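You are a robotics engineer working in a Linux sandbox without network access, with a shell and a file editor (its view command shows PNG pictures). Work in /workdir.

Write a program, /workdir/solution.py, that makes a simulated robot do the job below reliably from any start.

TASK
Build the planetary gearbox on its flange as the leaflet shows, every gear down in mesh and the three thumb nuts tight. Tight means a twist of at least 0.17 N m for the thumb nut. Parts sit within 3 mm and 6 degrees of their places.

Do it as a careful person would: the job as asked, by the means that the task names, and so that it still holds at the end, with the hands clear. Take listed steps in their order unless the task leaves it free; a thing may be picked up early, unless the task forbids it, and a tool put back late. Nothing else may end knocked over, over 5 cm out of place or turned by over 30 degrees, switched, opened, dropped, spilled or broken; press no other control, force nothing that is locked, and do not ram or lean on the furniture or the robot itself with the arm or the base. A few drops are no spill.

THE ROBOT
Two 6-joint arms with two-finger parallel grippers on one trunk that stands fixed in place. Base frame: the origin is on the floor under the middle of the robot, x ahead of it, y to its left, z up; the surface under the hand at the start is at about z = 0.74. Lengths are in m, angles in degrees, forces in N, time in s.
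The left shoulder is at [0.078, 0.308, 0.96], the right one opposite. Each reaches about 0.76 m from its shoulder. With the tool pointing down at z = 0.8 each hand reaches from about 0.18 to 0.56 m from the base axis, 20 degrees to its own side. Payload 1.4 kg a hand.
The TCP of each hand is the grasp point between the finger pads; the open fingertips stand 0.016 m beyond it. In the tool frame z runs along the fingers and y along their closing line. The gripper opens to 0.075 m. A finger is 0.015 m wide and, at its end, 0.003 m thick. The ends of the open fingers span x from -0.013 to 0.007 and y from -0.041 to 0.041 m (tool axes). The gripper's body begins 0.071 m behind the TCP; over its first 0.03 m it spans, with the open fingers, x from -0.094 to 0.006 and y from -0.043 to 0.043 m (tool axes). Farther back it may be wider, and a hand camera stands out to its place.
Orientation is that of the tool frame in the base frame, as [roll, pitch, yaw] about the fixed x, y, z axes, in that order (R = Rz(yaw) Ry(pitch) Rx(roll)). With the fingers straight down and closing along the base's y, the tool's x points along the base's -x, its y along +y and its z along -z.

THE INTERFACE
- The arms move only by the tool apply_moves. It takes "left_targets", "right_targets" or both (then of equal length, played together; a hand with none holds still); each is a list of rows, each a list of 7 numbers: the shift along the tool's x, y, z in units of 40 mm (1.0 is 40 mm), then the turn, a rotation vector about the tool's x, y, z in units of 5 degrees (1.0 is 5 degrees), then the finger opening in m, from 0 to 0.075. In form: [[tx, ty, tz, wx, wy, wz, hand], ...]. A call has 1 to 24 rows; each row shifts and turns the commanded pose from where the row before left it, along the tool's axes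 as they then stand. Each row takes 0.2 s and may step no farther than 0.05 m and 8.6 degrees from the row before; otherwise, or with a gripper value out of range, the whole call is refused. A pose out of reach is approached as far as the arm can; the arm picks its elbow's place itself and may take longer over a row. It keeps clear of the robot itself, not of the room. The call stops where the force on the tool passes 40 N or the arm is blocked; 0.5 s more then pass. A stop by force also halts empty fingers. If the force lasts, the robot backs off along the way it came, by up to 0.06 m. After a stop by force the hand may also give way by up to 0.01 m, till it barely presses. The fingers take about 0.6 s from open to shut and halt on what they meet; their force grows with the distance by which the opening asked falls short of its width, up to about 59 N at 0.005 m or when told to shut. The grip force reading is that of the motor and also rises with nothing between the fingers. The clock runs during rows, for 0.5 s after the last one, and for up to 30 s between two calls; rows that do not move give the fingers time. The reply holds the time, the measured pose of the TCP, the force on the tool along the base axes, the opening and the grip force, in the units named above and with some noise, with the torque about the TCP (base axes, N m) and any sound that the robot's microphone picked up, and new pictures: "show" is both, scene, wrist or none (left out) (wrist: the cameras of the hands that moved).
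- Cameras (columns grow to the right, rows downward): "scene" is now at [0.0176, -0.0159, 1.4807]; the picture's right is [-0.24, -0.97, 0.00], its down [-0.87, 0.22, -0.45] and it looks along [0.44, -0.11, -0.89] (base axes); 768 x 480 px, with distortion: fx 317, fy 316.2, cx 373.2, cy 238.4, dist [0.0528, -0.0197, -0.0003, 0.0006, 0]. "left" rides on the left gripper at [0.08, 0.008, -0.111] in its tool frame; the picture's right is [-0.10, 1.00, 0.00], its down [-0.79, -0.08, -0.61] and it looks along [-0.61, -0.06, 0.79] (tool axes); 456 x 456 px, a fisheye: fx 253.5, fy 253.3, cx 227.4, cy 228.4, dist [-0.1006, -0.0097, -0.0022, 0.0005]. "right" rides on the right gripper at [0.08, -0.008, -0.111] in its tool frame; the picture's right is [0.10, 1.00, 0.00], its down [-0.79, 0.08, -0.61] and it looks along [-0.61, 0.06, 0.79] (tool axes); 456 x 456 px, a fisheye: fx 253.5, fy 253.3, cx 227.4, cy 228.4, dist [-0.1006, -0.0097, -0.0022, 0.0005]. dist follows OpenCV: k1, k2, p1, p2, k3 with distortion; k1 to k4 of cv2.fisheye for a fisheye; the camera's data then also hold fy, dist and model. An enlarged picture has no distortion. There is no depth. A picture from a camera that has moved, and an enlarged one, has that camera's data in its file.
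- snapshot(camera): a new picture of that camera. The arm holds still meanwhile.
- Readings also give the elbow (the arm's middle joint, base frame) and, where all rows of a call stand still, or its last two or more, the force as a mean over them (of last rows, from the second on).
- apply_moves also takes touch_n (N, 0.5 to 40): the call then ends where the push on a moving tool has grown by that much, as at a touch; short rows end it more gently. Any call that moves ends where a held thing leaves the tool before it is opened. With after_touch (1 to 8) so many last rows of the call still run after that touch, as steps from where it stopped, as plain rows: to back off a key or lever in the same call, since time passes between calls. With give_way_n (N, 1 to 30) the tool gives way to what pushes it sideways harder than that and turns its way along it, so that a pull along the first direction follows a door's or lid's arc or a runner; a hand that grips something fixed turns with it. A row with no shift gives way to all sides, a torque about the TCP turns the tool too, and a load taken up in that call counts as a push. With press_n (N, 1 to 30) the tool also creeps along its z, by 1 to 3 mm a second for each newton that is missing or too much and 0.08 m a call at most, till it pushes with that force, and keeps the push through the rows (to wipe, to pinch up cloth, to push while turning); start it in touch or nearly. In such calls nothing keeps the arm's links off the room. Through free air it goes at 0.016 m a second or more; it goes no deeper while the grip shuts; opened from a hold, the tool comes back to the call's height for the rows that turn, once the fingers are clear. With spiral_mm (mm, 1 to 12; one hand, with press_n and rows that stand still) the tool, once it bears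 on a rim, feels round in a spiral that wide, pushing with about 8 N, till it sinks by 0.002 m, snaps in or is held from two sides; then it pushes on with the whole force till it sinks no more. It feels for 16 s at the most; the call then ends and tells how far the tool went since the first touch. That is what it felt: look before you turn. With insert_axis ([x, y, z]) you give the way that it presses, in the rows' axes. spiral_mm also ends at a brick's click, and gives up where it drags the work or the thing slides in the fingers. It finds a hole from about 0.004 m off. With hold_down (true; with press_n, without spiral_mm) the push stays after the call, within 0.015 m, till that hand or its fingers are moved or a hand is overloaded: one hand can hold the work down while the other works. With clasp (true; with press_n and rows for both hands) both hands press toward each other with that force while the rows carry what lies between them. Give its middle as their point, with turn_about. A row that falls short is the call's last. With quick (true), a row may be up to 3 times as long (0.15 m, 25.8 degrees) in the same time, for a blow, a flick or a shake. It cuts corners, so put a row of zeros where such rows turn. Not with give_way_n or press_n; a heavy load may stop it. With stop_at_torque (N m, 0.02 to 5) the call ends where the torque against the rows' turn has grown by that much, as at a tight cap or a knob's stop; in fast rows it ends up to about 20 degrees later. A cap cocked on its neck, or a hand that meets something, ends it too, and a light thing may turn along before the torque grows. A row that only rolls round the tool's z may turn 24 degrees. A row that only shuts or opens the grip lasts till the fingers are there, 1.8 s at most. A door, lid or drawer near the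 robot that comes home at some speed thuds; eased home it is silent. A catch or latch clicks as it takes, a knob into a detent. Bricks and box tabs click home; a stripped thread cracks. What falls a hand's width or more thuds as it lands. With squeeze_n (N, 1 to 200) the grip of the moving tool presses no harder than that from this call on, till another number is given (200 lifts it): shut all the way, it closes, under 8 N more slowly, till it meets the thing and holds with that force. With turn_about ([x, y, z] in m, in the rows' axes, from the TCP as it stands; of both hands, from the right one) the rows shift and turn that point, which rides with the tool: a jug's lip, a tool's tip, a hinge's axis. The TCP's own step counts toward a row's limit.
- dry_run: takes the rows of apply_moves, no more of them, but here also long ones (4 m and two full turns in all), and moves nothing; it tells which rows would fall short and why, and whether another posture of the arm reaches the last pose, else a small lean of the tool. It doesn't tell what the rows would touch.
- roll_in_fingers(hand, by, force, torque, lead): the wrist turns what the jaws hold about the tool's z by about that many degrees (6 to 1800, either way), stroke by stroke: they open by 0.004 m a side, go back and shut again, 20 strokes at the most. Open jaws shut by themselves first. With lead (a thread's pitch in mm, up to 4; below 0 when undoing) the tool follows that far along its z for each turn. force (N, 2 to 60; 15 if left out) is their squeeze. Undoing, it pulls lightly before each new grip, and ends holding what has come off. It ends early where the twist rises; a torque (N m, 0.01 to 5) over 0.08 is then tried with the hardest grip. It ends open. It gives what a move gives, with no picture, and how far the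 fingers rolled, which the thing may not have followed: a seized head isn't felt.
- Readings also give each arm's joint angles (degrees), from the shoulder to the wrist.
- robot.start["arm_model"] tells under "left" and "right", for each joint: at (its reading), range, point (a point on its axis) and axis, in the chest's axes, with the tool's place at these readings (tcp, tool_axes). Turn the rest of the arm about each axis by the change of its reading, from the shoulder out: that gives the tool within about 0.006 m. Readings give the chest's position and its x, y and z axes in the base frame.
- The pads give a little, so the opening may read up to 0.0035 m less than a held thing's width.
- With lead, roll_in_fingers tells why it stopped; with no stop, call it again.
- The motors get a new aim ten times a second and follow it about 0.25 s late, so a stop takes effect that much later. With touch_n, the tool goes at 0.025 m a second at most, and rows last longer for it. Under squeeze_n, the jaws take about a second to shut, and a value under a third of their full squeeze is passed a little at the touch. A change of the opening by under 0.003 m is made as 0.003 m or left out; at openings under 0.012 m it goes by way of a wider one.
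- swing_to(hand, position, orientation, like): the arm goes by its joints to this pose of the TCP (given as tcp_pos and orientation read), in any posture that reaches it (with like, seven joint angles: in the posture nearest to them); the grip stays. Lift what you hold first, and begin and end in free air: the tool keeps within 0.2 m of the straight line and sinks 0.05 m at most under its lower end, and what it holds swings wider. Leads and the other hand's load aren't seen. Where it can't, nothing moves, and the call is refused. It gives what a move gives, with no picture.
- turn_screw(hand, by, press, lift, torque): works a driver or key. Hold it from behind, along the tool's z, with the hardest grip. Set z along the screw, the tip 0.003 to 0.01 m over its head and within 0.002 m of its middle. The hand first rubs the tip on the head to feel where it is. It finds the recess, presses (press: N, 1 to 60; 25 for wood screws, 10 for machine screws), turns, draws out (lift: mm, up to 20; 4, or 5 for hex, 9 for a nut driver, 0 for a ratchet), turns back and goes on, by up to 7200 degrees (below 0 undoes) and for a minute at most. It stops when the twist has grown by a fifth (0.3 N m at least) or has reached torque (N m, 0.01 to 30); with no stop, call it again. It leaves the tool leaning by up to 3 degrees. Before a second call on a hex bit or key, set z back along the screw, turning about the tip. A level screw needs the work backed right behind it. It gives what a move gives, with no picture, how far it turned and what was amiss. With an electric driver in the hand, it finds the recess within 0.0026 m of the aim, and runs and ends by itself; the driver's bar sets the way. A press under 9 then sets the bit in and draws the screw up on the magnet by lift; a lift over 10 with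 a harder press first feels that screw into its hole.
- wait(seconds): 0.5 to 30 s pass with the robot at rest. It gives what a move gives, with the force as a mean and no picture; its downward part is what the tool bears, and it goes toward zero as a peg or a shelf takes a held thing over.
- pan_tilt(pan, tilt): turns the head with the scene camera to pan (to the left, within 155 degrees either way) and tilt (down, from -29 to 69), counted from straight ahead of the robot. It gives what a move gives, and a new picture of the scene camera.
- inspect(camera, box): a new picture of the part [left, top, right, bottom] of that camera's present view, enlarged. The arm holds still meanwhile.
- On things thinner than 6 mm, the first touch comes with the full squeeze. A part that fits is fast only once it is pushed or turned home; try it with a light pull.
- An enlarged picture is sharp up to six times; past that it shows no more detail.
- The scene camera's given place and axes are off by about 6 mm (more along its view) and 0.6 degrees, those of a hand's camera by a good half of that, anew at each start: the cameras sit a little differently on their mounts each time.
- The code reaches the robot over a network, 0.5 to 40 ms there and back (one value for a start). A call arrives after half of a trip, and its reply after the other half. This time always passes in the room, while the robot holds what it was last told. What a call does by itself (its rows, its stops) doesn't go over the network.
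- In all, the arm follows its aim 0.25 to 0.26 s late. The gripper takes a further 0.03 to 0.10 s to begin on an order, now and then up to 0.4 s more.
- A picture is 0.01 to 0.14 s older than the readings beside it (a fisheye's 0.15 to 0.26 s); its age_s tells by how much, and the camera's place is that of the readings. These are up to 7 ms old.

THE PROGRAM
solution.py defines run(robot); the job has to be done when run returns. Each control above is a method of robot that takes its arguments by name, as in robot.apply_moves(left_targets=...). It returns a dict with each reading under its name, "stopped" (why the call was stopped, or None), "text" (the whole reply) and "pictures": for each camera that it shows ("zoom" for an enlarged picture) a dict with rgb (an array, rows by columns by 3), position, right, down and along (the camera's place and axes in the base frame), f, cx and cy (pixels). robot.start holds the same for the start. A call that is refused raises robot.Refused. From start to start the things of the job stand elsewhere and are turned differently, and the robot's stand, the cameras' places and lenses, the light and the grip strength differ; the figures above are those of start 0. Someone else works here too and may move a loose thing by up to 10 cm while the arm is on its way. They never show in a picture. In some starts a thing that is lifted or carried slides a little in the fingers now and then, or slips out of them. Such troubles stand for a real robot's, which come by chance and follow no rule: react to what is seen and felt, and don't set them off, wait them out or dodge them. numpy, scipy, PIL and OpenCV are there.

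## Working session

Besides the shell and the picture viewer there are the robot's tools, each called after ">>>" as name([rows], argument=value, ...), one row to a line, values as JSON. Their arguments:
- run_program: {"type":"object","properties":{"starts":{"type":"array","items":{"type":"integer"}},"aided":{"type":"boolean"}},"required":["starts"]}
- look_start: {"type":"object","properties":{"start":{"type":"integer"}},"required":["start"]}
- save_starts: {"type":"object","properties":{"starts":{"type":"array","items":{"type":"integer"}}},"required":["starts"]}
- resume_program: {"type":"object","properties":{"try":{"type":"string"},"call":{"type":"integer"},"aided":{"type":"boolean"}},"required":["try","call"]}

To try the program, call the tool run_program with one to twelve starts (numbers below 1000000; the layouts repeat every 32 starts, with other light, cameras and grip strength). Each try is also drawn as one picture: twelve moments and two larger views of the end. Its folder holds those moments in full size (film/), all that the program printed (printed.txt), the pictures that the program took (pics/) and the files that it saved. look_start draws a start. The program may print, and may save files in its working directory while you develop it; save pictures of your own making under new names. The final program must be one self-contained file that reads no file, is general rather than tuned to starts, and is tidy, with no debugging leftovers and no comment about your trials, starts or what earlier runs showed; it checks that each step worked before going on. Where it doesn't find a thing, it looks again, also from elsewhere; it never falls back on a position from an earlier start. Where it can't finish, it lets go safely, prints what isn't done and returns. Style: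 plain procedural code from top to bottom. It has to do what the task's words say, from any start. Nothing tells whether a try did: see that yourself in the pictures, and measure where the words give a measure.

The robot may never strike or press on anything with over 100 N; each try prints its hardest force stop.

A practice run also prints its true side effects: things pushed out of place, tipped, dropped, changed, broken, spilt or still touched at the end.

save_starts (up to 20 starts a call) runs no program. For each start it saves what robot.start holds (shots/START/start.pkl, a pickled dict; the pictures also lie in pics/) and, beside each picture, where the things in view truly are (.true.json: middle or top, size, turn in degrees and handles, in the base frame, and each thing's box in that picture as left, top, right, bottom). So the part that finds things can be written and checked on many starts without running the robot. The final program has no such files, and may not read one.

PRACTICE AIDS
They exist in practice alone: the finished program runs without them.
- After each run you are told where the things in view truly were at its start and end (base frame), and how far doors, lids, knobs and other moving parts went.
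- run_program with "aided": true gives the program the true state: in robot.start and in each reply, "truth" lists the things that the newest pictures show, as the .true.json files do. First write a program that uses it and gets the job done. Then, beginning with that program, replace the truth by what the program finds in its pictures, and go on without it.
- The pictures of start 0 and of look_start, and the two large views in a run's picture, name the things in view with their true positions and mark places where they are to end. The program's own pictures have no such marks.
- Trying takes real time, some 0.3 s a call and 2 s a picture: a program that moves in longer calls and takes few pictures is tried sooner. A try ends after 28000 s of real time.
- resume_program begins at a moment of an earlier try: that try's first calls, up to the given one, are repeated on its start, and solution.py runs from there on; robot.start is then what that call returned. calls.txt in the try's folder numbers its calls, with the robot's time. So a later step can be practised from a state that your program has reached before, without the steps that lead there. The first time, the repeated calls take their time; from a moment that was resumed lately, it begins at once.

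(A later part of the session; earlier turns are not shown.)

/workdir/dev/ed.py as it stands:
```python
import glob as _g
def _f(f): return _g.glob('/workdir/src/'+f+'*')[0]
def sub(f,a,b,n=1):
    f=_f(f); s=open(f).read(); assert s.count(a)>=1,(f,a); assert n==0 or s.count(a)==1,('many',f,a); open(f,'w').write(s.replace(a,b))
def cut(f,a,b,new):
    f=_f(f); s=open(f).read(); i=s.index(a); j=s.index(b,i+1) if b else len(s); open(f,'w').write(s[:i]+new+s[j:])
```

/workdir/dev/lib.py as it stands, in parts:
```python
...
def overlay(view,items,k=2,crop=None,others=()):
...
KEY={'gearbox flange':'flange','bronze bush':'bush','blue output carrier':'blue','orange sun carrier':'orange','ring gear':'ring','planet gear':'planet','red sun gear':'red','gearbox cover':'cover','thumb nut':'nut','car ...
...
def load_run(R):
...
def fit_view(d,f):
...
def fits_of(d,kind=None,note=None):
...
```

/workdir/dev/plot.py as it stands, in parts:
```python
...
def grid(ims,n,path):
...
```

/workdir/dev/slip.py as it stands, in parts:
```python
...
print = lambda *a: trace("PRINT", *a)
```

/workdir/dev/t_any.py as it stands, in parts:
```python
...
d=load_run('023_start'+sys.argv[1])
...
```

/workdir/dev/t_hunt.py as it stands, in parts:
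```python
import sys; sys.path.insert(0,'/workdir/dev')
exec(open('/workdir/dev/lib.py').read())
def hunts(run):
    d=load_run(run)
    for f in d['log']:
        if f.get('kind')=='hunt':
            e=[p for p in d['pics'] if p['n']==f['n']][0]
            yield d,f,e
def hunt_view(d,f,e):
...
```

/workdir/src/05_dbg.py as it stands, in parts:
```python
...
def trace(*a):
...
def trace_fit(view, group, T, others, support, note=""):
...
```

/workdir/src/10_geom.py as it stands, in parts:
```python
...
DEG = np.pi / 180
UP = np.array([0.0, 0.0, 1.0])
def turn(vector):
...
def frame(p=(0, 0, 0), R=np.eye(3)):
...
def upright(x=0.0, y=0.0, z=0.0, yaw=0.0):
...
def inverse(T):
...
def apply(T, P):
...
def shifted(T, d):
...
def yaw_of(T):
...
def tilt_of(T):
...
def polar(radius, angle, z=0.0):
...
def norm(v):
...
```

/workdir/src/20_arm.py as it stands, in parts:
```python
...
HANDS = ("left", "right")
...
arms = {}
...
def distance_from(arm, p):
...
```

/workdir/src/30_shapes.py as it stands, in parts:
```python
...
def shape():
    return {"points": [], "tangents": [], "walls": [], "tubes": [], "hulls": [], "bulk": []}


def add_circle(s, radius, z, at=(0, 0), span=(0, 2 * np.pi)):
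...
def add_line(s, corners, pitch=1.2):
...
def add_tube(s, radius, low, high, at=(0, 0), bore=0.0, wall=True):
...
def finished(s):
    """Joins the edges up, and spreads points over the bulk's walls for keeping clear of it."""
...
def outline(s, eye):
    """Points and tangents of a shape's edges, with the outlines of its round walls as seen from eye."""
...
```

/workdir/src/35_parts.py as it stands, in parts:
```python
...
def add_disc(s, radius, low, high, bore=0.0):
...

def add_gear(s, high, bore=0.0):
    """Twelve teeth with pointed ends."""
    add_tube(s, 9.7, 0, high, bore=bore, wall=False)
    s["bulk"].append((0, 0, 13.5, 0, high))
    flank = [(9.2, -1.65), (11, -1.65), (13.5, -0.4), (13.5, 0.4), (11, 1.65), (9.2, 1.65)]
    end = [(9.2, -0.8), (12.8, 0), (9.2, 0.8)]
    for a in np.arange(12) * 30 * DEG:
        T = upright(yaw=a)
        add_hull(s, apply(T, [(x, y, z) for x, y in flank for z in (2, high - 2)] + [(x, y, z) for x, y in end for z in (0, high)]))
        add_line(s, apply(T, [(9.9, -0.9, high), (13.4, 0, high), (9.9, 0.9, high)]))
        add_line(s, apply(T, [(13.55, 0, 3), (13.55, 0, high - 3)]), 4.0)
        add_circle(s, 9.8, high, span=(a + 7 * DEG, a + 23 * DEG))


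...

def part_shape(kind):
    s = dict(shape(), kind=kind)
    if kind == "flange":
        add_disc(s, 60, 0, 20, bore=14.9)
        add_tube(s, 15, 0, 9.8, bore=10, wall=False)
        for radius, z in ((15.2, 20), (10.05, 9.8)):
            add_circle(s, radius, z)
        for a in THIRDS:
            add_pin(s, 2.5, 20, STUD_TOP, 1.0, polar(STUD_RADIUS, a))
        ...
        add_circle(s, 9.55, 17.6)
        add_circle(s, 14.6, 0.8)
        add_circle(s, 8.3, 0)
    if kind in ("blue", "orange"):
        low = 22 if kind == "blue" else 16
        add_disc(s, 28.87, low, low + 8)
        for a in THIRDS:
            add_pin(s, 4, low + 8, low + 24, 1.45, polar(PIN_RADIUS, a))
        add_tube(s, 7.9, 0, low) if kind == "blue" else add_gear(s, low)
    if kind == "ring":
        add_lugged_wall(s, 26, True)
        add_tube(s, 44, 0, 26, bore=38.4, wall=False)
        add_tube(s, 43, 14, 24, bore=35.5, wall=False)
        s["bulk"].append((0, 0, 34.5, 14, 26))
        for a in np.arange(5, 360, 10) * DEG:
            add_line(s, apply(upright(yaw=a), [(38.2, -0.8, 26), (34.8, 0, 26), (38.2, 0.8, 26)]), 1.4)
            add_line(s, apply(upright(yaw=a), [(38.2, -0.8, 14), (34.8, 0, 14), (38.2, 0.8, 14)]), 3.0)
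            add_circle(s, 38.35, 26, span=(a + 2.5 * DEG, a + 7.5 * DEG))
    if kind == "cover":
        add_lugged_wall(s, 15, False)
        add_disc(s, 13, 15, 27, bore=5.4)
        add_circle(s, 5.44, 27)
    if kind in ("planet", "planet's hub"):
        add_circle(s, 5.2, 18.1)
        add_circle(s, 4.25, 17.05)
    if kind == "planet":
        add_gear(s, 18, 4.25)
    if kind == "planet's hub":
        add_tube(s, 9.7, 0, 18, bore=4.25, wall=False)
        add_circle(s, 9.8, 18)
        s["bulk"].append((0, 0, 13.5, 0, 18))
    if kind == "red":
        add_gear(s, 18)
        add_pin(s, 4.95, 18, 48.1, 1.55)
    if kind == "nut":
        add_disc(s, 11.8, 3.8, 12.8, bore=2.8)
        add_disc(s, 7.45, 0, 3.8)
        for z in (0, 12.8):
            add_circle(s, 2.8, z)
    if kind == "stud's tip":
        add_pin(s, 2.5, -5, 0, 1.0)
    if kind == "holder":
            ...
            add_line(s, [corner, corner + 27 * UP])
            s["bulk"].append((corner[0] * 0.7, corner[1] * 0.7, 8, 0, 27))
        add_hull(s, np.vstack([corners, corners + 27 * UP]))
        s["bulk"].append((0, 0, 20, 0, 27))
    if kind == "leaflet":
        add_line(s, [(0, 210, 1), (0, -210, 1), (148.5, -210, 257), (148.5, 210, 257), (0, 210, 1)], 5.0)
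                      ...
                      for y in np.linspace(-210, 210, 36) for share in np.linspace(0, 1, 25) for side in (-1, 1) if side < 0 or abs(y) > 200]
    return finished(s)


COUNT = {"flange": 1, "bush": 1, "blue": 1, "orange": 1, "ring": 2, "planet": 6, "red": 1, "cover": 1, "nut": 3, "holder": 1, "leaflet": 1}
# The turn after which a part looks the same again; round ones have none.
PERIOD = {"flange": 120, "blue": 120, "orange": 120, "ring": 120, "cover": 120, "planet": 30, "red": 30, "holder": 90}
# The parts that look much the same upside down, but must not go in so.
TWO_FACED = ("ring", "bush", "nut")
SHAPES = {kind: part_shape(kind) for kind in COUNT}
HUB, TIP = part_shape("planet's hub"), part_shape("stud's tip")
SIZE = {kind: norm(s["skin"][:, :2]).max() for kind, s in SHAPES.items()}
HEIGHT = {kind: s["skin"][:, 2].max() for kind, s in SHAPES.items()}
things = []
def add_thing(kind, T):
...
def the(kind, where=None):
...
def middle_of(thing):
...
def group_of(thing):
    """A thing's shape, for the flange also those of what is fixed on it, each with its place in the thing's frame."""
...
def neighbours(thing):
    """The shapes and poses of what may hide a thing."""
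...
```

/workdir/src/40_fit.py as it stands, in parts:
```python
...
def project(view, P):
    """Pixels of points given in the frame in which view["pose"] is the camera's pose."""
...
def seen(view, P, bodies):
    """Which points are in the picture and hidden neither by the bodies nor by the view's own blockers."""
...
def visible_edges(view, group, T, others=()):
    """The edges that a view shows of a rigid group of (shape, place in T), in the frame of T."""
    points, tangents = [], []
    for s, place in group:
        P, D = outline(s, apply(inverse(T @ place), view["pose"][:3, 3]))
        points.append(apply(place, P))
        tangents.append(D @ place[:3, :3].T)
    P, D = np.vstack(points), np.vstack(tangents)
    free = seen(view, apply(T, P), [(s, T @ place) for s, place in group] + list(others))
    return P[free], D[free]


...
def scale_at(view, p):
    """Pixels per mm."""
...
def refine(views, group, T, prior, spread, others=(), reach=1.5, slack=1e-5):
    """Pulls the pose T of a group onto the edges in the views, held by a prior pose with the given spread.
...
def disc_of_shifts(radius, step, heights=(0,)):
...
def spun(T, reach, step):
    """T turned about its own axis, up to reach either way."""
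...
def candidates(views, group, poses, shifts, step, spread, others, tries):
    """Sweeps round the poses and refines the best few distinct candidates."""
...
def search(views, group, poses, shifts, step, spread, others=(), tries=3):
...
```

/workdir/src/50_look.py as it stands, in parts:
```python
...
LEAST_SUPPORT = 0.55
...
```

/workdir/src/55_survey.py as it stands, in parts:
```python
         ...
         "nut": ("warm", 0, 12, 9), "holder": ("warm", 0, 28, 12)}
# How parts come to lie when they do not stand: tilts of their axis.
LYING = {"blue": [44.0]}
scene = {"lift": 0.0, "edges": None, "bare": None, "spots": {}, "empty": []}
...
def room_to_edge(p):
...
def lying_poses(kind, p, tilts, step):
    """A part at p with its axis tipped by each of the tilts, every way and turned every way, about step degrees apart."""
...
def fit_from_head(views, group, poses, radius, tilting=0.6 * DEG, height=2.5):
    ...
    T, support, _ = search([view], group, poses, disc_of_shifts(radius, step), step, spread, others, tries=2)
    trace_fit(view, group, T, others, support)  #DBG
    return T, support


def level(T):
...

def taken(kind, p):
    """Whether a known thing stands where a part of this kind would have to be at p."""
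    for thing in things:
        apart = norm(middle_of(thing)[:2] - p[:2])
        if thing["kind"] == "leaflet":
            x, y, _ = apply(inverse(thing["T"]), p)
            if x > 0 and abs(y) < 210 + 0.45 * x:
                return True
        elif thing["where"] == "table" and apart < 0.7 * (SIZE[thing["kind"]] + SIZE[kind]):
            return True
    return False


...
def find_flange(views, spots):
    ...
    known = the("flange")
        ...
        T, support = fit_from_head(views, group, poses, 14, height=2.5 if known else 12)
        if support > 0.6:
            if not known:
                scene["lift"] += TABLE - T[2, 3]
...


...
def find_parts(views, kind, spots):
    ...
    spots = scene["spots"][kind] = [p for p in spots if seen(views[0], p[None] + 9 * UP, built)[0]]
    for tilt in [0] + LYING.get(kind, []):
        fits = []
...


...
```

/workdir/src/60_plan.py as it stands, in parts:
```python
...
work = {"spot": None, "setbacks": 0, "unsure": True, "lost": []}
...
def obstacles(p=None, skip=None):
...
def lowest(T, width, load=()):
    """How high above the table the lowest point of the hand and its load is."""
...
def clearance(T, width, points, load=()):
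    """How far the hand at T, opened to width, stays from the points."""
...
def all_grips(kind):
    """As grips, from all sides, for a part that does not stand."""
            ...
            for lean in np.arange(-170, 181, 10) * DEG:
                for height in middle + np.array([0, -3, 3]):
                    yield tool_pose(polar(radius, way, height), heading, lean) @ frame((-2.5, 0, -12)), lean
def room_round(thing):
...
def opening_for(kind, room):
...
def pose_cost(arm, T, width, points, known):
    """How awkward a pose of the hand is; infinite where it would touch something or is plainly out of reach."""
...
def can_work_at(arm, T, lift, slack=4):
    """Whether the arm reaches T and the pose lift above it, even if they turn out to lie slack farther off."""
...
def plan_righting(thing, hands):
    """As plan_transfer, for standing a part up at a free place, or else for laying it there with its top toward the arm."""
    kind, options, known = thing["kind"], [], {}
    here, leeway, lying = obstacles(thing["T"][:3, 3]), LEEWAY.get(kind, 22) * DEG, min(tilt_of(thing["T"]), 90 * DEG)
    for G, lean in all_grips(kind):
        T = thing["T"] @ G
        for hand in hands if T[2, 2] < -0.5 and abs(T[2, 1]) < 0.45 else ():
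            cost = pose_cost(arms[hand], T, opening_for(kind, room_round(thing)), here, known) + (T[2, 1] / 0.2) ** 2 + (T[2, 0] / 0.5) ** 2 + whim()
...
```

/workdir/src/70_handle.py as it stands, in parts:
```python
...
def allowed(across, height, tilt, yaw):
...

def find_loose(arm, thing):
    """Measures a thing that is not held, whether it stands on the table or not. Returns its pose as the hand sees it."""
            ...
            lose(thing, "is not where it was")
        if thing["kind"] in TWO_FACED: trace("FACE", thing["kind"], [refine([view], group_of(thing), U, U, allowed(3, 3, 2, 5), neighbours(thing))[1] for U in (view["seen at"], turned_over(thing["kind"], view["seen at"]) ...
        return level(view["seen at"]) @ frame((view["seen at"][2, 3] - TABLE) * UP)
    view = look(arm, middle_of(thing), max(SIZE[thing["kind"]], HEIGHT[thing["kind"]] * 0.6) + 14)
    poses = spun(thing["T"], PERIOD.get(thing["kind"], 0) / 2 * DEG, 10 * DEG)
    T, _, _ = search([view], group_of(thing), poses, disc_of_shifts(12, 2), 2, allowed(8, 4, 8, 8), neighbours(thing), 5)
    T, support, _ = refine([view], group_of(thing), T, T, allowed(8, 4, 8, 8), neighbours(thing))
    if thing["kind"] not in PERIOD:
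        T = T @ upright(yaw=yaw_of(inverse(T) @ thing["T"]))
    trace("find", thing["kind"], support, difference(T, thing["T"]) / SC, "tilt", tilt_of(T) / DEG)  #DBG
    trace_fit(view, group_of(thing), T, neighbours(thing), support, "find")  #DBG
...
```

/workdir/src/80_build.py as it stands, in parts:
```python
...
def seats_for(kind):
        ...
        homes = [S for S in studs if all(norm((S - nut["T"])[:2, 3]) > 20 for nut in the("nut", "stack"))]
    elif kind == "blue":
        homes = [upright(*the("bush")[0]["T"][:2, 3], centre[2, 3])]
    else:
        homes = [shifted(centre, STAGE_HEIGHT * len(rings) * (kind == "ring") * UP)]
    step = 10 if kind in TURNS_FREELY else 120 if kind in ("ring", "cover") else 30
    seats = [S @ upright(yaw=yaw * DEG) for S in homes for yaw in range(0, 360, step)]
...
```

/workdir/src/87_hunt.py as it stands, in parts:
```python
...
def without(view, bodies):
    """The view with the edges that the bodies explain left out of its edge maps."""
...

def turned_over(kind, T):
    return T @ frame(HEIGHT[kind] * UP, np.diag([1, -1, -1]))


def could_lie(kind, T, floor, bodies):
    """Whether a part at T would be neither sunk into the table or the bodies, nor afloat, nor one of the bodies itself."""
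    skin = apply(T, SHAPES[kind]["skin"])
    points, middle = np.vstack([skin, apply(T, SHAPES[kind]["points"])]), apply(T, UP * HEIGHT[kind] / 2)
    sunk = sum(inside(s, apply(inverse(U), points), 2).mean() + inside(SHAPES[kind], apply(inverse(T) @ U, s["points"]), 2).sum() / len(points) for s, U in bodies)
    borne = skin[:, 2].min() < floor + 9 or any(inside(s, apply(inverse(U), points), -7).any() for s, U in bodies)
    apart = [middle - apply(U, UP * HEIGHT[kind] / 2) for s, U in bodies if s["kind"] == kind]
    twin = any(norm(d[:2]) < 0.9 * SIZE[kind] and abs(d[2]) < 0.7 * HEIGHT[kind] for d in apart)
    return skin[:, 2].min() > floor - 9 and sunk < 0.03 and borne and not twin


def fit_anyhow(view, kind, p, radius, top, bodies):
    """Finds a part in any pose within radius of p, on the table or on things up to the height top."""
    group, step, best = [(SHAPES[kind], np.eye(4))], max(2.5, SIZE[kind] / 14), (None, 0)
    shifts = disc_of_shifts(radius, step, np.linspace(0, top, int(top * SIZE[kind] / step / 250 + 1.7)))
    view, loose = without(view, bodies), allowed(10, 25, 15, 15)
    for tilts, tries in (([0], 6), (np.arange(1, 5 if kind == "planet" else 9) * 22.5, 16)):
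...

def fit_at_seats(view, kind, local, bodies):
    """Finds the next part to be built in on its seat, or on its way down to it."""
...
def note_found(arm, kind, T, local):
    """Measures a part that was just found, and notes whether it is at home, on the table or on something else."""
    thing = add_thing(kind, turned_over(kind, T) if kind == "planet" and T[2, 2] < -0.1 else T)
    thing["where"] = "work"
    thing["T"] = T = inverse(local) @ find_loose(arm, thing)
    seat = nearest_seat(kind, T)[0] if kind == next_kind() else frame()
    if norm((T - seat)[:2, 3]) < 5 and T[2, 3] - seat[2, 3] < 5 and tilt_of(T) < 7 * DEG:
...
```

View /tmp/p.png

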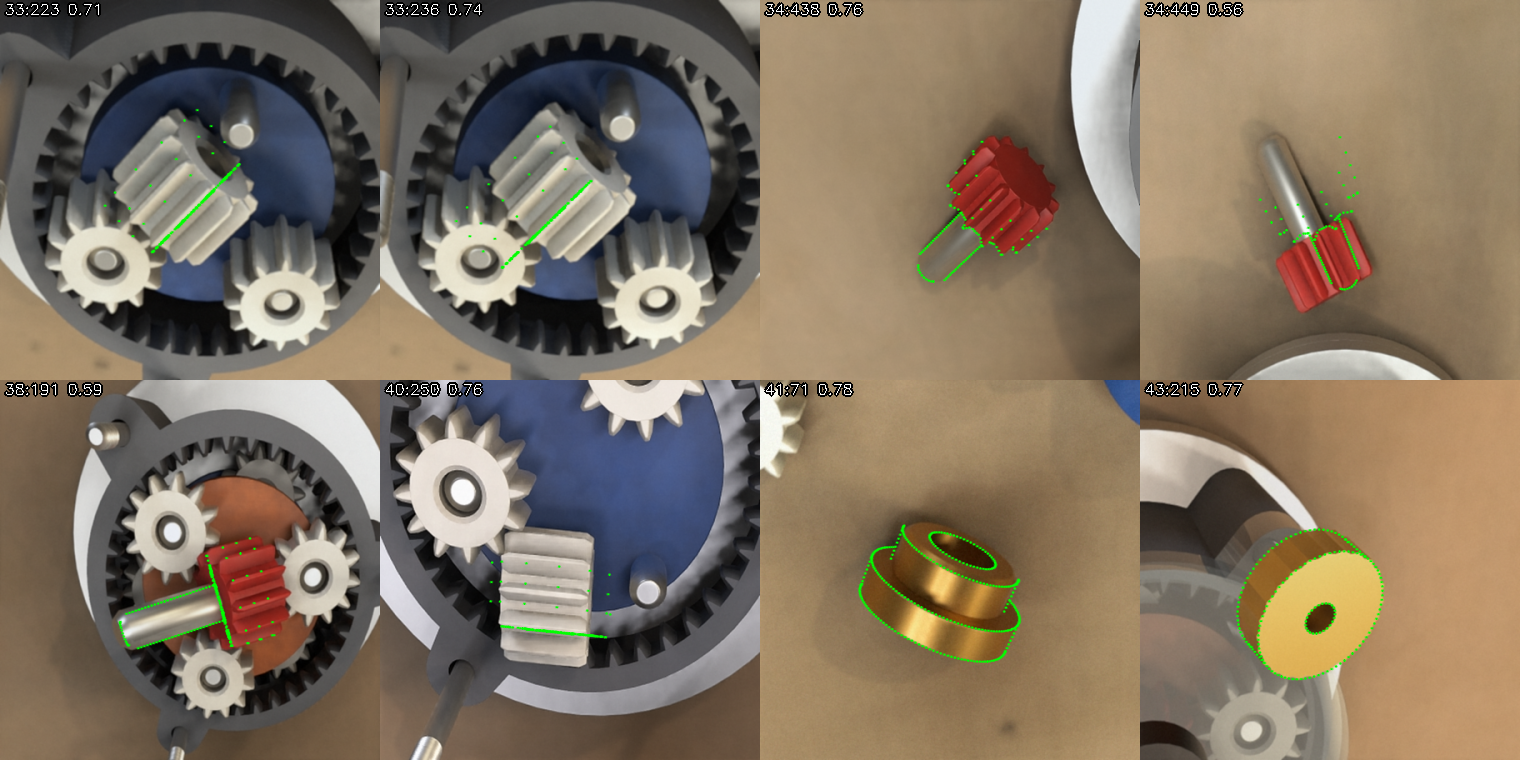

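```bash
cd /workdir; cat > /tmp/e.py <<'E'
exec(open('/workdir/dev/ed.py').read())
# side edges of gears
sub('30','''    return {"points": [], "tangents": [], "walls": [], "tubes": [], "hulls": [], "bulk": []}''',
'''    return {"points": [], "tangents": [], "walls": [], "tubes": [], "hulls": [], "bulk": []}''')
sub('35','''def add_gear(s, high, bore=0.0):
    """Twelve teeth with pointed ends."""
''','''def add_gear(s, high, bore, lying):
    """Twelve teeth with pointed ends. A gear that lies shows their sides and both ends."""
''')
sub('35','''        add_line(s, apply(T, [(9.9, -0.9, high), (13.4, 0, high), (9.9, 0.9, high)]))
        add_line(s, apply(T, [(13.55, 0, 3), (13.55, 0, high - 3)]), 4.0)
        add_circle(s, 9.8, high, span=(a + 7 * DEG, a + 23 * DEG))
''','''        add_line(s, apply(T, [(13.55, 0, 3), (13.55, 0, high - 3)]), 1.0 if lying else 4.0)
        for z in (0, high) if lying else (high,):
            add_line(s, apply(T, [(9.9, -0.9, z), (13.4, 0, z), (9.9, 0.9, z)]))
            add_circle(s, 9.8, z, span=(a + 7 * DEG, a + 23 * DEG))
''')
sub('35','def part_shape(kind):','def part_shape(kind, lying=False):')
sub('35','else add_gear(s, low)','else add_gear(s, low, 0, lying)')
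sub('35','''        add_circle(s, 5.2, 18.1)
        add_circle(s, 4.25, 17.05)
''','''        for radius, z in ((5.2, 18.1), (4.25, 17.05), (5.2, -0.1), (4.25, 0.95))[:4 if lying else 2]:
            add_circle(s, radius, z)
''')
sub('35','add_gear(s, 18, 4.25)','add_gear(s, 18, 4.25, lying)')
sub('35','        add_gear(s, 18)\n','        add_gear(s, 18, 0, lying)\n')
sub('35','''    return finished(s)


COUNT''','''    return dict(finished(s), lying=part_shape(kind, True) if kind in ("planet", "red", "orange") and not lying else None)


COUNT''')
sub('35','''# The parts that look much the same upside down, but must not go in so.
TWO_FACED = ("ring", "bush", "nut")
''','''# The height of the middle of a part's widest piece, which looks the same upside down.
WAIST = {"bush": 13.6, "blue": 26, "orange": 20, "ring": 13, "planet": 9, "red": 9, "cover": 7.5, "nut": 8.3}
''')
sub('40','''    points, tangents = [], []
    for s, place in group:
        P, D = outline(s, apply''','''    points, tangents, lying = [], [], tilt_of(T) > 35 * DEG
    for s, place in group:
        P, D = outline(lying and s.get("lying") or s, apply''')
sub('40','''    free = seen(view, apply(T, P), [(s, T @ place) for s, place in group] + list(others))
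''','''    free = np.flatnonzero(seen(view, apply(T, P), [(s, T @ place) for s, place in group] + list(others)))
    if lying and len(free):
        # A face seen edge on must not count many times over.
        cells = np.round(project(view, apply(T, P[free])) / (0.8 * scale_at(view, T[:3, 3])))
        free = free[np.sort(np.unique(cells @ [1, 4096], return_index=True)[1])]
''')
# head fit
sub('55','''    trace_fit(view, group, T, others, support)  #DBG
    return T, support
''','''    if height > 5:
        T, support = max((T, support), refine([view], group, T, T, [30, 30, 30, 2 * DEG, 2 * DEG, 10 * DEG], others, 3)[:2], key=lambda fit: fit[1])
    trace_fit(view, group, T, others, support)  #DBG
    return T, support
''')
sub('55','''        if support > 0.6:
            if not known''','''        if support > 0.57:
            if not known''')
sub('55','''def taken(kind, p):
    """Whether a known thing stands where a part of this kind would have to be at p."""
    for thing in things:
        apart = norm(middle_of(thing)[:2] - p[:2])
        if thing["kind"] == "leaflet":
            x, y, _ = apply(inverse(thing["T"]), p)
            if x > 0 and abs(y) < 210 + 0.45 * x:
                return True
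        elif thing["where"] == "table" and apart < 0.7 * (SIZE[thing["kind"]] + SIZE[kind]):
            return True
    return False
''','''def on_leaflet(p):
    return any(x > 0 and abs(y) < 210 + 0.45 * x for leaflet in the("leaflet") for x, y, _ in [apply(inverse(leaflet["T"]), p)])


def taken(kind, p):
    """Whether a known thing stands where a part of this kind would have to be at p."""
    return on_leaflet(p) or any(norm((middle_of(thing) - p)[:2]) < 0.7 * (SIZE[thing["kind"]] + SIZE[kind])
                                for thing in things if thing["where"] == "table" and thing["kind"] != "leaflet")
''')
# close fit
sub('87','''def turned_over(kind, T):
    return T @ frame(HEIGHT[kind] * UP, np.diag([1, -1, -1]))


''','')
sub('70','''def find_loose(arm, thing):''','''def turned_over(kind, T):
    return T @ frame(2 * WAIST[kind] * UP, np.diag([1, -1, -1]))


def fit_closely(view, kind, T, radius, bodies):
    """Fits a part that lies about at T, trying it with either face up, turned about its axis and tipped a little."""
    group, loose, waist, fits = [(SHAPES[kind], np.eye(4))], allowed(8, 5, 10, 10), frame(WAIST[kind] * UP), []
    for U, handicap in ((T, 0), (turned_over(kind, T), 0.025))[:1 if kind == "planet" else 2]:
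        poses = spun(U, PERIOD.get(kind, 0) / 2 * DEG, min(7.5 * DEG, 3.5 / SIZE[kind]))
        U = search([view], group, poses, disc_of_shifts(radius, 2), 2, loose, bodies, 4)[0]
        for tip in [np.zeros(3)] + [polar(12 * DEG, way) for way in np.arange(4) * 90 * DEG]:
            V = U @ waist @ frame(R=turn(tip)) @ inverse(waist)
            V, support, _ = refine([view], group, V, V, loose, bodies, 2.5)
            fits.append((support - handicap, V))
    U = max(fits, key=lambda fit: fit[0])[1]
    U, support, _ = refine([view], group, U, U, loose, bodies)
    return (turned_over(kind, U) if kind == "planet" and U[2, 2] < -0.1 else U), support


def find_loose(arm, thing):''')
cut('70','        if thing["kind"] in TWO_FACED','        return level(view["seen at"])','''        if thing["kind"] == "ring":
            faces = (view["seen at"], turned_over("ring", view["seen at"]))
            up, down = (refine([view], group_of(thing), U, U, allowed(3, 3, 2, 5), neighbours(thing))[1] for U in faces)
            trace("FACE", up, down)  #DBG
            if down > up + 0.04:
                thing["T"] = turned_over("ring", thing["T"])
                raise RuntimeError("a ring lies upside down")
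''')
cut('70','    poses = spun(thing["T"], PERIOD.get(thing["kind"], 0) / 2 * DEG, 10 * DEG)','    if thing["kind"] not in PERIOD:','''    T, support = fit_closely(view, thing["kind"], thing["T"], 12, neighbours(thing))
''')
sub('70','''    if thing["kind"] not in PERIOD:
        T = T @ upright(yaw=yaw_of(inverse(T) @ thing["T"]))
    trace("find"''','''    period = PERIOD.get(thing["kind"], 0.01) * DEG
    T = T @ upright(yaw=round(yaw_of(inverse(T) @ thing["T"]) / period) * period)
    trace("find"''')
cut('87','''    view, loose = without(view, bodies)''','def fit_at_seats','''    view = without(view, bodies)
    for tilts, tries in (([0], 6), (np.arange(1, 5 if kind == "planet" else 9) * 22.5, 20)):
        fits, tried = candidates([view], group, lying_poses(kind, p, tilts, 22.5), shifts, step, allowed(10, 25, 15, 15), bodies, tries), []
        for T, _, _ in sorted(fits, key=lambda fit: -fit[1]):
            waist = apply(T, WAIST[kind] * UP)
            if len(tried) < 4 and not any(norm(waist - other) < 5 and abs(axis @ T[:3, 2]) > 0.96 for other, axis in tried):
                tried.append((waist, T[:3, 2]))
                T, support = fit_closely(view, kind, T, 4, bodies)
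                shown = len(visible_edges(view, group, T, bodies)[0]) / max(1, len(visible_edges(dict(view, blockers=[]), group, T)[0]))
                if shown > 0.4 and could_lie(kind, T, p[2], bodies):
                    best = max(best, (T, support - 0.07 * tilt_of(T) / np.pi), key=lambda fit: fit[1])
        if best[1] > LEAST_SUPPORT + 0.2:
            break
    return best


''')
sub('87','''sunk < 0.03 and borne and not twin''','''sunk < 0.03 and borne and not twin and room_to_edge(middle) > -5 and not on_leaflet(middle)''')
sub('87','''"""Whether a part at T would be neither sunk into the table or the bodies, nor afloat, nor one of the bodies itself."""''','''"""Whether a part at T would be over the table, neither sunk into anything nor afloat, and not one of the bodies itself."""''')
sub('87','''    thing = add_thing(kind, turned_over(kind, T) if kind == "planet" and T[2, 2] < -0.1 else T)
    thing["where"] = "work"
    thing["T"] = T = inverse(local) @ find_loose(arm, thing)
''','''    thing = add_thing(kind, T)
    thing["where"] = "work"
    try:
        thing["T"] = T = inverse(local) @ find_loose(arm, thing)
    except RuntimeError:
        return work["lost"].pop()
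''')
E
python3 /tmp/e.py; grep -n "TWO_FACED" src/*; sed -i 's/^d=load_run/d=load_run/' dev/t_any.py; python3 - <<'E'
s=open('/workdir/dev/t_hunt.py').read()
s=s.replace("def hunts(run):\n    d=load_run(run)\n","def hunts(run):\n    d=load_run(run); st=pickle.load(open(sorted(glob.glob(d['dir']+'/state_*.pkl'))[0],'rb')); scene.update(st['scene']); things[:]=[t for t in st['things'] if t['kind']=='leaflet']\n")
open('/workdir/dev/t_hunt.py','w').write(s)
E
(python3 dev/t_hunt.py 025/34:51,338,437,448 025/33:60,96,222,235 025/32:120 > /tmp/o1 2>&1 &  python3 dev/t_hunt.py 025/41:194,70 025/42:424,585 025/38:190 025/40:163,165,249 025/36:62,71 > /tmp/o2 2>&1; wait); cat /tmp/o1 /tmp/o2
```

```text
025/34 51 blue was 0.62 135 now 0.71 (44, array([377.71, 400.69, 761.7 ])) 19s [(44, array([384., 402., 761.]))]
025/34 338 planet was 0.71 84 now 0.00 None 8s [(0, array([387.,  52., 811.])), (0, array([392.,  57., 785.])), (0, array([350.,  60., 785.])), (0, array([373.,  95., 785.]))]
025/34 437 red was 0.66 110 now 0.74 (105, array([316.26, -19.79, 751.29])) 15s [(106, array([324., -16., 751.]))]
025/34 448 red was 0.70 118 now 0.74 (104, array([317.94, -20.53, 751.18])) 15s [(106, array([324., -16., 751.]))]
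025/33 60 blue was 0.61 136 now 0.64 (136, array([421.62, 354.76, 763.03])) 18s [(44, array([422., 348., 761.]))]
025/33 96 blue was 0.58 135 now 0.71 (44, array([454.39, 378.73, 759.88])) 21s [(44, array([459., 374., 761.]))]
025/33 222 planet was 0.72 64 now 0.70 (70, array([420.36, 124.47, 792.62])) 7s [(90, array([423., 122., 790.])), (0, array([442., 151., 785.])), (0, array([444., 110., 785.]))]
025/33 235 planet was 0.70 63 now 0.69 (90, array([418.63, 125.66, 792.25])) 6s [(90, array([423., 122., 790.])), (0, array([442., 151., 785.])), (0, array([444., 110., 785.]))]
025/32 120 blue was 0.68 134 now 0.84 (45, array([ 374.03, -533.72,  761.88])) 21s [(44, array([ 378., -540.,  761.]))]
025/41 70 bush was 0.87 90 now 0.88 (90, array([475.56, 143.73, 756.97])) 6s [(90, array([469., 135., 759.]))]
025/41 194 blue was 0.67 135 now 0.76 (44, array([445.72, 221.63, 762.18])) 19s [(44, array([441., 213., 761.]))]
025/42 424 orange was 0.69 136 now 0.90 (43, array([ 360.39, -575.72,  767.21])) 8s [(44, array([ 350., -563.,  763.]))]
025/42 585 orange was 0.61 92 now 0.81 (90, array([ 401.48, -351.7 ,  769.11])) 17s [(90, array([ 387., -342.,  769.]))]
025/38 190 red was 0.67 83 now 0.72 (57, array([364.65,  73.95, 829.67])) 12s [(58, array([363.,  80., 830.]))]
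025/40 163 planet was 0.90 44 now 0.46 (45, array([659.98, -95.52, 754.45])) 3s []
025/40 165 planet was 0.89 46 now 0.00 None 5s []
025/40 249 planet was 0.81 72 now 0.82 (88, array([373.06,  42.65, 789.9 ])) 6s [(0, array([350.,  54., 785.])), (90, array([376.,  52., 790.])), (0, array([356.,  95., 785.])), (180, array([487.,  64., 749.]))]
025/36 62 blue was 0.70 1 now 0.89 (159, array([345.06,  78.29, 784.26])) 2s [(11, array([343.,  80., 783.]))]
025/36 71 blue was 0.86 0 now 0.88 (178, array([345.71,  78.09, 785.4 ])) 1s [(11, array([343.,  80., 783.]))]
```

```bash
cd /workdir; cat > /tmp/e.py <<'E'
exec(open('/workdir/dev/ed.py').read())
sub('35','''        add_tube(s, 7.9, 0, low) if kind == "blue" else add_gear(s, low, 0, lying)
''','''    if kind == "blue":
        add_disc(s, 7.9, 0, 22) if lying else add_tube(s, 7.9, 0, 22)
    if kind == "orange":
        add_gear(s, 16, 0, lying)
''')
sub('35','if kind in ("planet", "red", "orange") and not lying','if kind in ("planet", "red", "blue", "orange") and not lying')
sub('70','''    for U, handicap in ((T, 0), (turned_over(kind, T), 0.025))[:1 if kind == "planet" else 2]:''','''    for U, handicap in ((T, 0), (turned_over(kind, T), 0.02))[:1 if kind == "planet" else 2]:''')
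sub('70','''            fits.append((support - handicap, V))''','''            fits.append(((support - handicap - 0.35) * len(visible_edges(view, group, V, bodies)[0]) ** 0.5, V))''')
E
python3 /tmp/e.py; (python3 dev/t_hunt.py 025/33:60,96,222 025/34:51 > /tmp/o1 2>&1 &  python3 dev/t_hunt.py  025/36:62,65,68,71 025/41:194 025/42:424 > /tmp/o2 2>&1; wait); cat /tmp/o1 /tmp/o2
cat > dev/t_close.py <<'E'
import sys; sys.path.insert(0,'/workdir/dev')
exec(open('/workdir/dev/lib.py').read())
ims=[]
for a in sys.argv[1:]:
    run,ns=a.split(':'); d=load_run(run.replace('/','_start'))
    for f in fits_of(d):
        if f['n'] not in [int(n) for n in ns.split(',')]: continue
        v,g,o=fit_view(d,f); k=f['group'][0][0]; t=time.time(); T=f['T']
        if run+':%d'%f['n'] in ('025/33:223',):pass
        T,s=fit_closely(v,k,T,12,o); e=[p for p in d['pics'] if p['n']==f['n']][0]
        print(run,f['n'],k,'was %.2f %d'%(f['support'],tilt_of(f['T'])/DEG),'now %.2f %d'%(s,tilt_of(T)/DEG),'%.0fs'%(time.time()-t),[t['tilt'] for t in e['truth'] if KEY.get(t['name'])==k and norm(np.array(t['centre'][:2])*1000-T[:2,3])<45],flush=True)
        ims.append(overlay(v,[(g,T)],2,380,o))
grid(ims,4,'/tmp/p.png')
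E
python3 dev/t_close.py 025/33:61,98 025/32:121 025/34:52,438 025/36:63,72 025/42:425
```

```text
025/33 60 blue was 0.61 136 now 0.63 (43, array([417.87, 352.9 , 758.93])) 18s [(44, array([422., 348., 761.]))]
025/33 96 blue was 0.58 135 now 0.72 (44, array([454.38, 378.73, 759.89])) 19s [(44, array([459., 374., 761.]))]
025/33 222 planet was 0.72 64 now 0.70 (70, array([420.36, 124.47, 792.62])) 6s [(90, array([423., 122., 790.])), (0, array([442., 151., 785.])), (0, array([444., 110., 785.]))]
025/34 51 blue was 0.62 135 now 0.68 (44, array([377.7 , 400.69, 761.72])) 22s [(44, array([384., 402., 761.]))]
025/36 62 blue was 0.70 1 now 0.81 (6, array([345.76,  77.24, 779.12])) 2s [(11, array([343.,  80., 783.]))]
025/36 65 blue was 0.67 1 now 0.78 (5, array([345.89,  77.75, 779.74])) 2s [(11, array([343.,  80., 783.]))]
025/36 68 blue was 0.66 1 now 0.76 (158, array([344.35,  79.17, 786.13])) 40s [(11, array([343.,  80., 783.]))]
025/36 71 blue was 0.86 0 now 0.78 (5, array([345.71,  77.8 , 779.87])) 2s [(11, array([343.,  80., 783.]))]
025/41 194 blue was 0.67 135 now 0.76 (44, array([445.73, 221.63, 762.19])) 20s [(44, array([441., 213., 761.]))]
025/42 424 orange was 0.69 136 now 0.90 (43, array([ 360.39, -575.72,  767.21])) 9s [(44, array([ 350., -563.,  763.]))]
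025/33 61 blue was 0.62 135 now 0.73 44 1s [44]
025/33 98 blue was 0.62 135 now 0.75 44 1s [44]
025/32 121 blue was 0.72 134 now 0.82 45 1s [44]
025/34 52 blue was 0.58 135 now 0.77 44 1s [44]
025/34 438 red was 0.76 107 now 0.77 105 1s [106]
025/36 63 blue was 0.50 2 now 0.88 11 1s [11]
025/36 72 blue was 0.52 2 now 0.88 11 1s [11]
025/42 425 orange was 0.73 136 now 0.91 43 1s [44]
```

View /tmp/p.png

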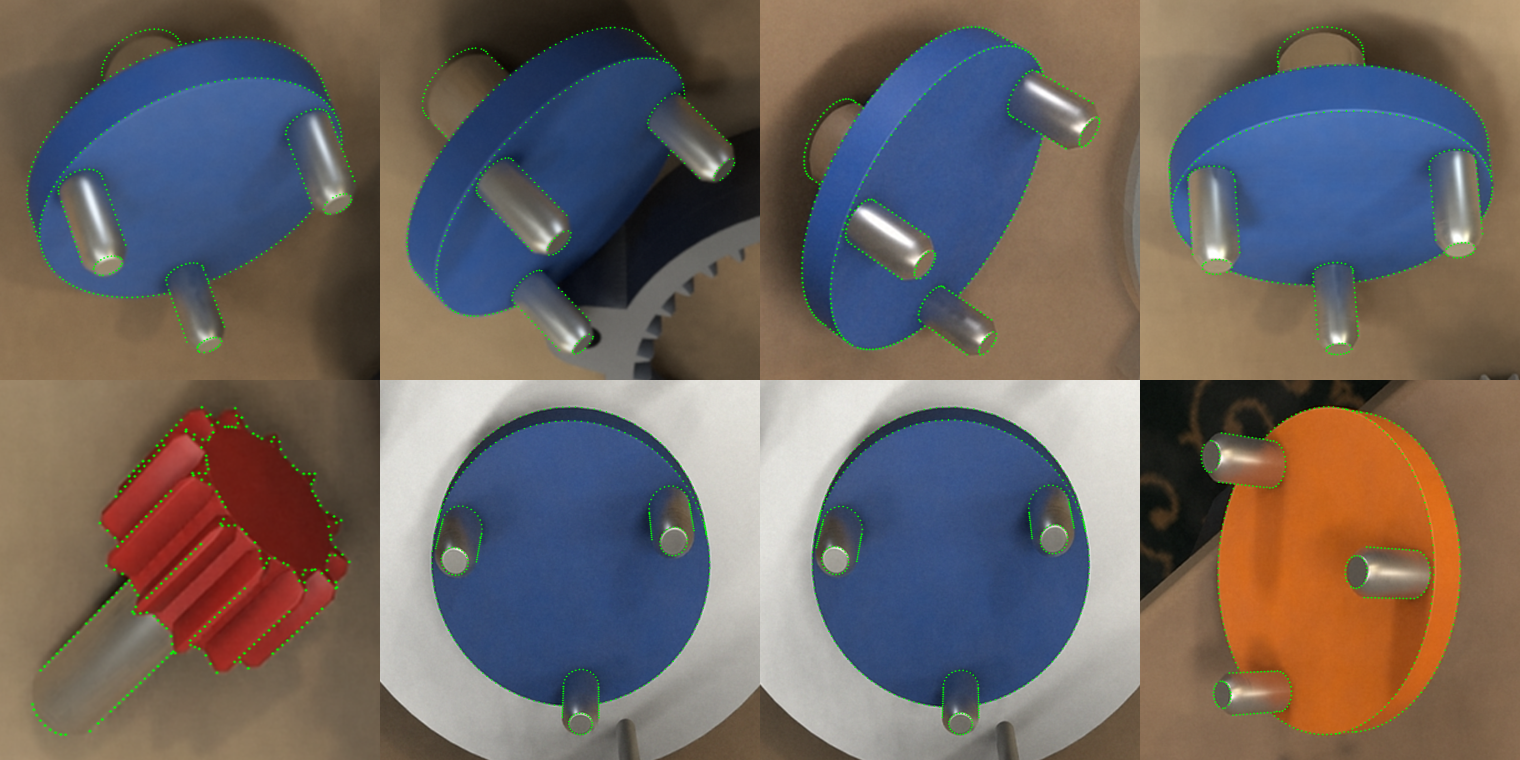

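```bash
cd /workdir; cat > /tmp/e.py <<'E'
exec(open('/workdir/dev/ed.py').read())
sub('35','add_disc(s, 7.9, 0, 22) if lying else add_tube(s, 7.9, 0, 22)','add_disc(s, 7.9, 1.5, 22) if lying else add_tube(s, 7.9, 0, 22)')
sub('55','''# How parts come to lie when they do not stand: tilts of their axis.
LYING = {"blue": [44.0]}''','''# The tilt at which a carrier rests when it has tipped over.
TIPPED = {"blue": 44.0, "orange": 44.0}''')
sub('55','for tilt in [0] + LYING.get(kind, []):','for tilt in [0, TIPPED[kind]] if kind in TIPPED else [0]:')
sub('60','''                for height in middle + np.array([0, -3, 3]):''','''                for height in middle + np.array([0, -3, 3] + [-6, 7, 12] * (kind == "red")):''')
sub('60','''LEEWAY.get(kind, 22) * DEG, min(tilt_of(thing["T"]), 90 * DEG)
''','''LEEWAY.get(kind, 22) * DEG, 90 * DEG
    if kind in TIPPED and tilt_of(thing["T"]) < 140 * DEG:
        lying = TIPPED[kind] * DEG
''')
sub('60','abs(T[2, 1]) < 0.45','abs(T[2, 1]) < 0.65')
E
python3 /tmp/e.py
cat > dev/t_wedge.py <<'E'
import sys; sys.path.insert(0,'/workdir/dev')
exec(open('/workdir/dev/lib.py').read())
ims=[]
for run,n,T0 in (('025_start33',236,222),('025_start40',250,249),('025_start38',191,190),('025_start34',438,437),('025_start39',0,0),('025_start37',0,0)):
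    d=load_run(run); lines=[l.split() for l in open(d['dir']+'/log.txt') if 'CHECKPOINT' in l]
    c=[l for l in lines if int(l[1][1:])>=n][0] if n else lines[-1]
    st=pickle.load(open(d['dir']+'/state_%04d.pkl'%int(c[3]),'rb')); arms.clear(); arms.update(st['arms']); things[:]=st['things']; scene.update(st['scene']); work.update(st['work']); work['setbacks']=0
    th=[t for t in things if tilt_of(t['T'])>0.3 and (t['where']=='work' or not n or t['kind']=='red')][0]; k=th['kind']
    if n:
        exec(open('/workdir/dev/t_hunt.py').read().split('def hunt_view')[1].split("if __name__")[0].join(['def hunt_view','']))
        f=[f for f in d['log'] if f.get('kind')=='hunt' and f['what']==k and f['n']<n][-1]; e=[p for p in d['pics'] if p['n']==f['n']][0]
        v,b=hunt_view(d,f,e); T,s=fit_anyhow(v,k,f['p'],f['radius'],f['top'],b)
        v,g,o=fit_view(d,[f for f in fits_of(d) if f['n']==n][0]); T,s=fit_closely(v,k,T,12,o); th['T']=T; ims.append(overlay(v,[(g,T)],2,380,o))
        print(run,k,'%.2f'%s,tilt_of(T)/DEG,middle_of(th))
    t=time.time(); pl=plan_righting(th,HANDS); ln=lambda T:np.arctan2(T[2,0],-T[2,2])/DEG
    if pl is None: print(run,'NONE %.0fs'%(time.time()-t)); continue
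    arm,G,S=pl
    print(run,'%s r%.0f lean %.0f side %.0f clear %.1f -> r%.0f lean %.0f tilt %.0f (%.0fs)'%(arm['hand'][0],distance_from(arm,th['T'][:3,3]),ln(th['T']@G),np.arcsin((th['T']@G)[2,1])/DEG,clearance(th['T']@G,opening_for(k,room_round(th)),obstacles(th['T'][:3,3])),distance_from(arm,S[:3,3]),ln(S@G),tilt_of(S)/DEG,time.time()-t),flush=True)
grid(ims,4,'/tmp/p.png')
E
python3 dev/t_wedge.py
```

```text
025_start33 planet 0.73 90.3800058791181 [420.08 126.3  789.7 ]
025_start33 NONE 0s
025_start40 planet 0.74 89.9925412025049 [373.17  42.58 788.99]
025_start40 NONE 0s
025_start38 red 0.67 58.27206324042784 [364.37  74.2  829.54]
025_start38 r r503 lean -28 side -2 clear 3.5 -> r370 lean 20 tilt 10 (1s)
025_start34 red 0.77 105.7751715307999 [316.46 -19.9  750.94]
025_start34 r r399 lean -26 side 2 clear 3.4 -> r379 lean -10 tilt 90 (1s)
025_start39 NONE 1s
025_start37 l r318 lean 24 side -1 clear 6.1 -> r363 lean -20 tilt 0 (0s)
```

View /tmp/p.png

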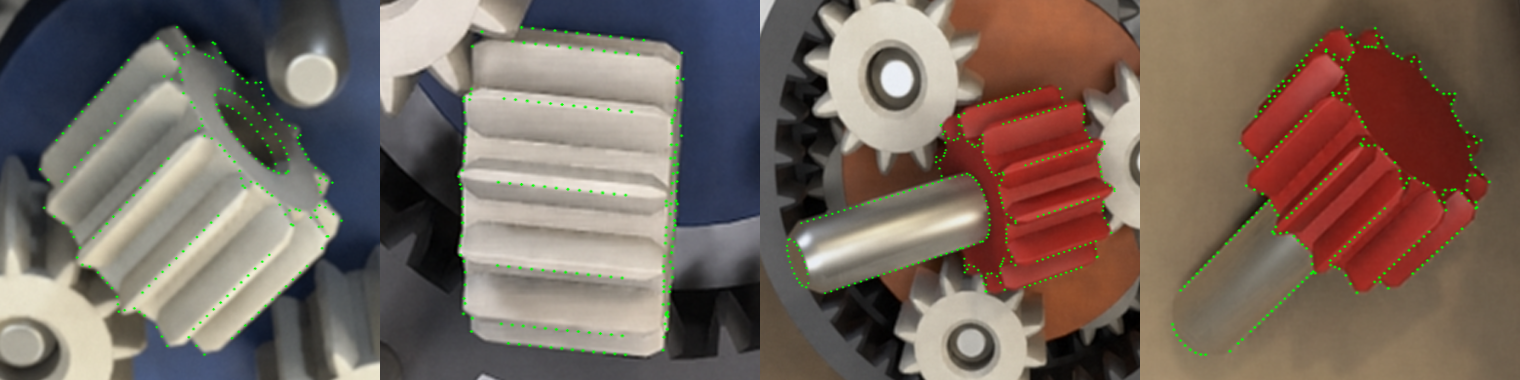

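```bash
cd /workdir; cat > /tmp/a.py <<'E'
s=open('/workdir/dev/t_wedge.py').read().split("    t=time.time(); pl=")[0].replace(",('025_start38',191,190),('025_start34',438,437)","").replace(",('025_start37',0,0)","")
s+='''
    pts=obstacles(th['T'][:3,3]); own=obstacles(th['T'][:3,3],th); res=[]
    for G,lean in all_grips(k):
        T=th['T']@G
        if T[2,2]<-0.5 and abs(T[2,1])<0.65:
            res.append((clearance(shifted(T,3.5*UP),opening_for(k,room_round(th)),pts),clearance(shifted(T,3.5*UP),opening_for(k,room_round(th)),own),clearance(shifted(T,3.5*UP),opening_for(k,2),own),lowest(T,opening_for(k,6)),np.arctan2(T[2,0],-T[2,2])/DEG,np.arcsin(T[2,1])/DEG,[pose_cost(a,T,opening_for(k,room_round(th)),pts,{}) for a in arms.values()],[can_work_at(a,T,30) for a in arms.values()] if k=='blue' else 0))
    if k=='blue':
        print(th['T'],[distance_from(a,middle_of(th)) for a in arms.values()]); res=[r for r in res if any(r[-1]) or min(r[-2])<99]
    for r in sorted(res,key=lambda r:-r[1])[:8]: print(np.array(r[:6]),r[6:])
'''
exec(s)
E
python3 /tmp/a.py
```

```text
025_start33 planet 0.73 90.3800058791181 [420.08 126.3  789.7 ]
[  2.17   2.17   2.47  42.8  -19.62   5.32] ([inf, inf], 0)
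[  2.07   2.07   3.28  42.46 -29.62   5.32] ([inf, inf], 0)
[  2.06   2.06   3.52  42.77 -20.38  -5.32] ([inf, inf], 0)
[  1.72   1.72   3.22  42.79 -20.38  -5.32] ([inf, inf], 0)
[  1.65   1.65   1.75  42.48 -30.38  -5.32] ([inf, inf], 0)
[  1.58   1.58   3.08  43.25 -10.38  -5.32] ([inf, inf], 0)
[  1.52   1.52   3.02  42.81 -20.38  -5.32] ([inf, inf], 0)
[  1.49   1.49   2.99  43.27 -10.38  -5.32] ([inf, inf], 0)
025_start40 planet 0.74 89.9925412025049 [373.17  42.58 788.99]
[  1.17   1.17   1.18  34.62  10.01 -32.83] ([inf, inf], 0)
[ 1.06  1.06  1.43 36.69  0.01 27.17] ([inf, inf], 0)
[ 1.02  1.02  1.43 36.13 -9.99 27.17] ([inf, inf], 0)
[  1.     1.     1.43  35.39 -30.01 -27.17] ([inf, inf], 0)
[  0.94   0.94   0.97  35.24 -40.01 -27.17] ([inf, inf], 0)
[  0.82   0.82   0.89  34.1   20.01 -32.83] ([inf, inf], 0)
[  0.74   0.74   1.12  35.69 -20.01 -27.17] ([inf, inf], 0)
[  0.58   0.58   0.54  35.25   0.01 -32.83] ([inf, inf], 0)
[[  0.56  -0.52   0.65 628.77]
 [  0.8    0.53  -0.27  77.34]
 [ -0.2    0.67   0.71 743.66]
 [  0.     0.     0.     1.  ]] [np.float64(626.9597721635479), np.float64(691.5930943095734)]
[  5.69  23.61  23.61  12.08 -35.94  -8.06] ([np.float64(3.4976693426052394), inf], [False, False])
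[  5.69  21.46  21.46   9.94 -35.94  -8.06] ([np.float64(3.3354007372273884), inf], [False, False])
[  6.08  19.82  19.82  16.29 -35.37  -1.06] ([np.float64(2.712820463513394), inf], [False, False])
[  5.28  19.43  19.43   3.81 -37.42 -14.93] ([np.float64(4.726709174326856), inf], [False, False])
[  5.69  19.33  19.33   7.81 -35.94  -8.06] ([np.float64(3.1798313677715324), inf], [False, False])
[  6.08  18.32  18.32  14.16 -35.37  -1.06] ([np.float64(2.567007278317768), inf], [False, False])
[  6.08  17.15  17.15  12.02 -35.37  -1.06] ([np.float64(2.427976234087194), inf], [False, False])
[  5.84  13.67  13.67  13.34 -35.67   5.95] ([np.float64(2.981846858915623), inf], [False, False])
```

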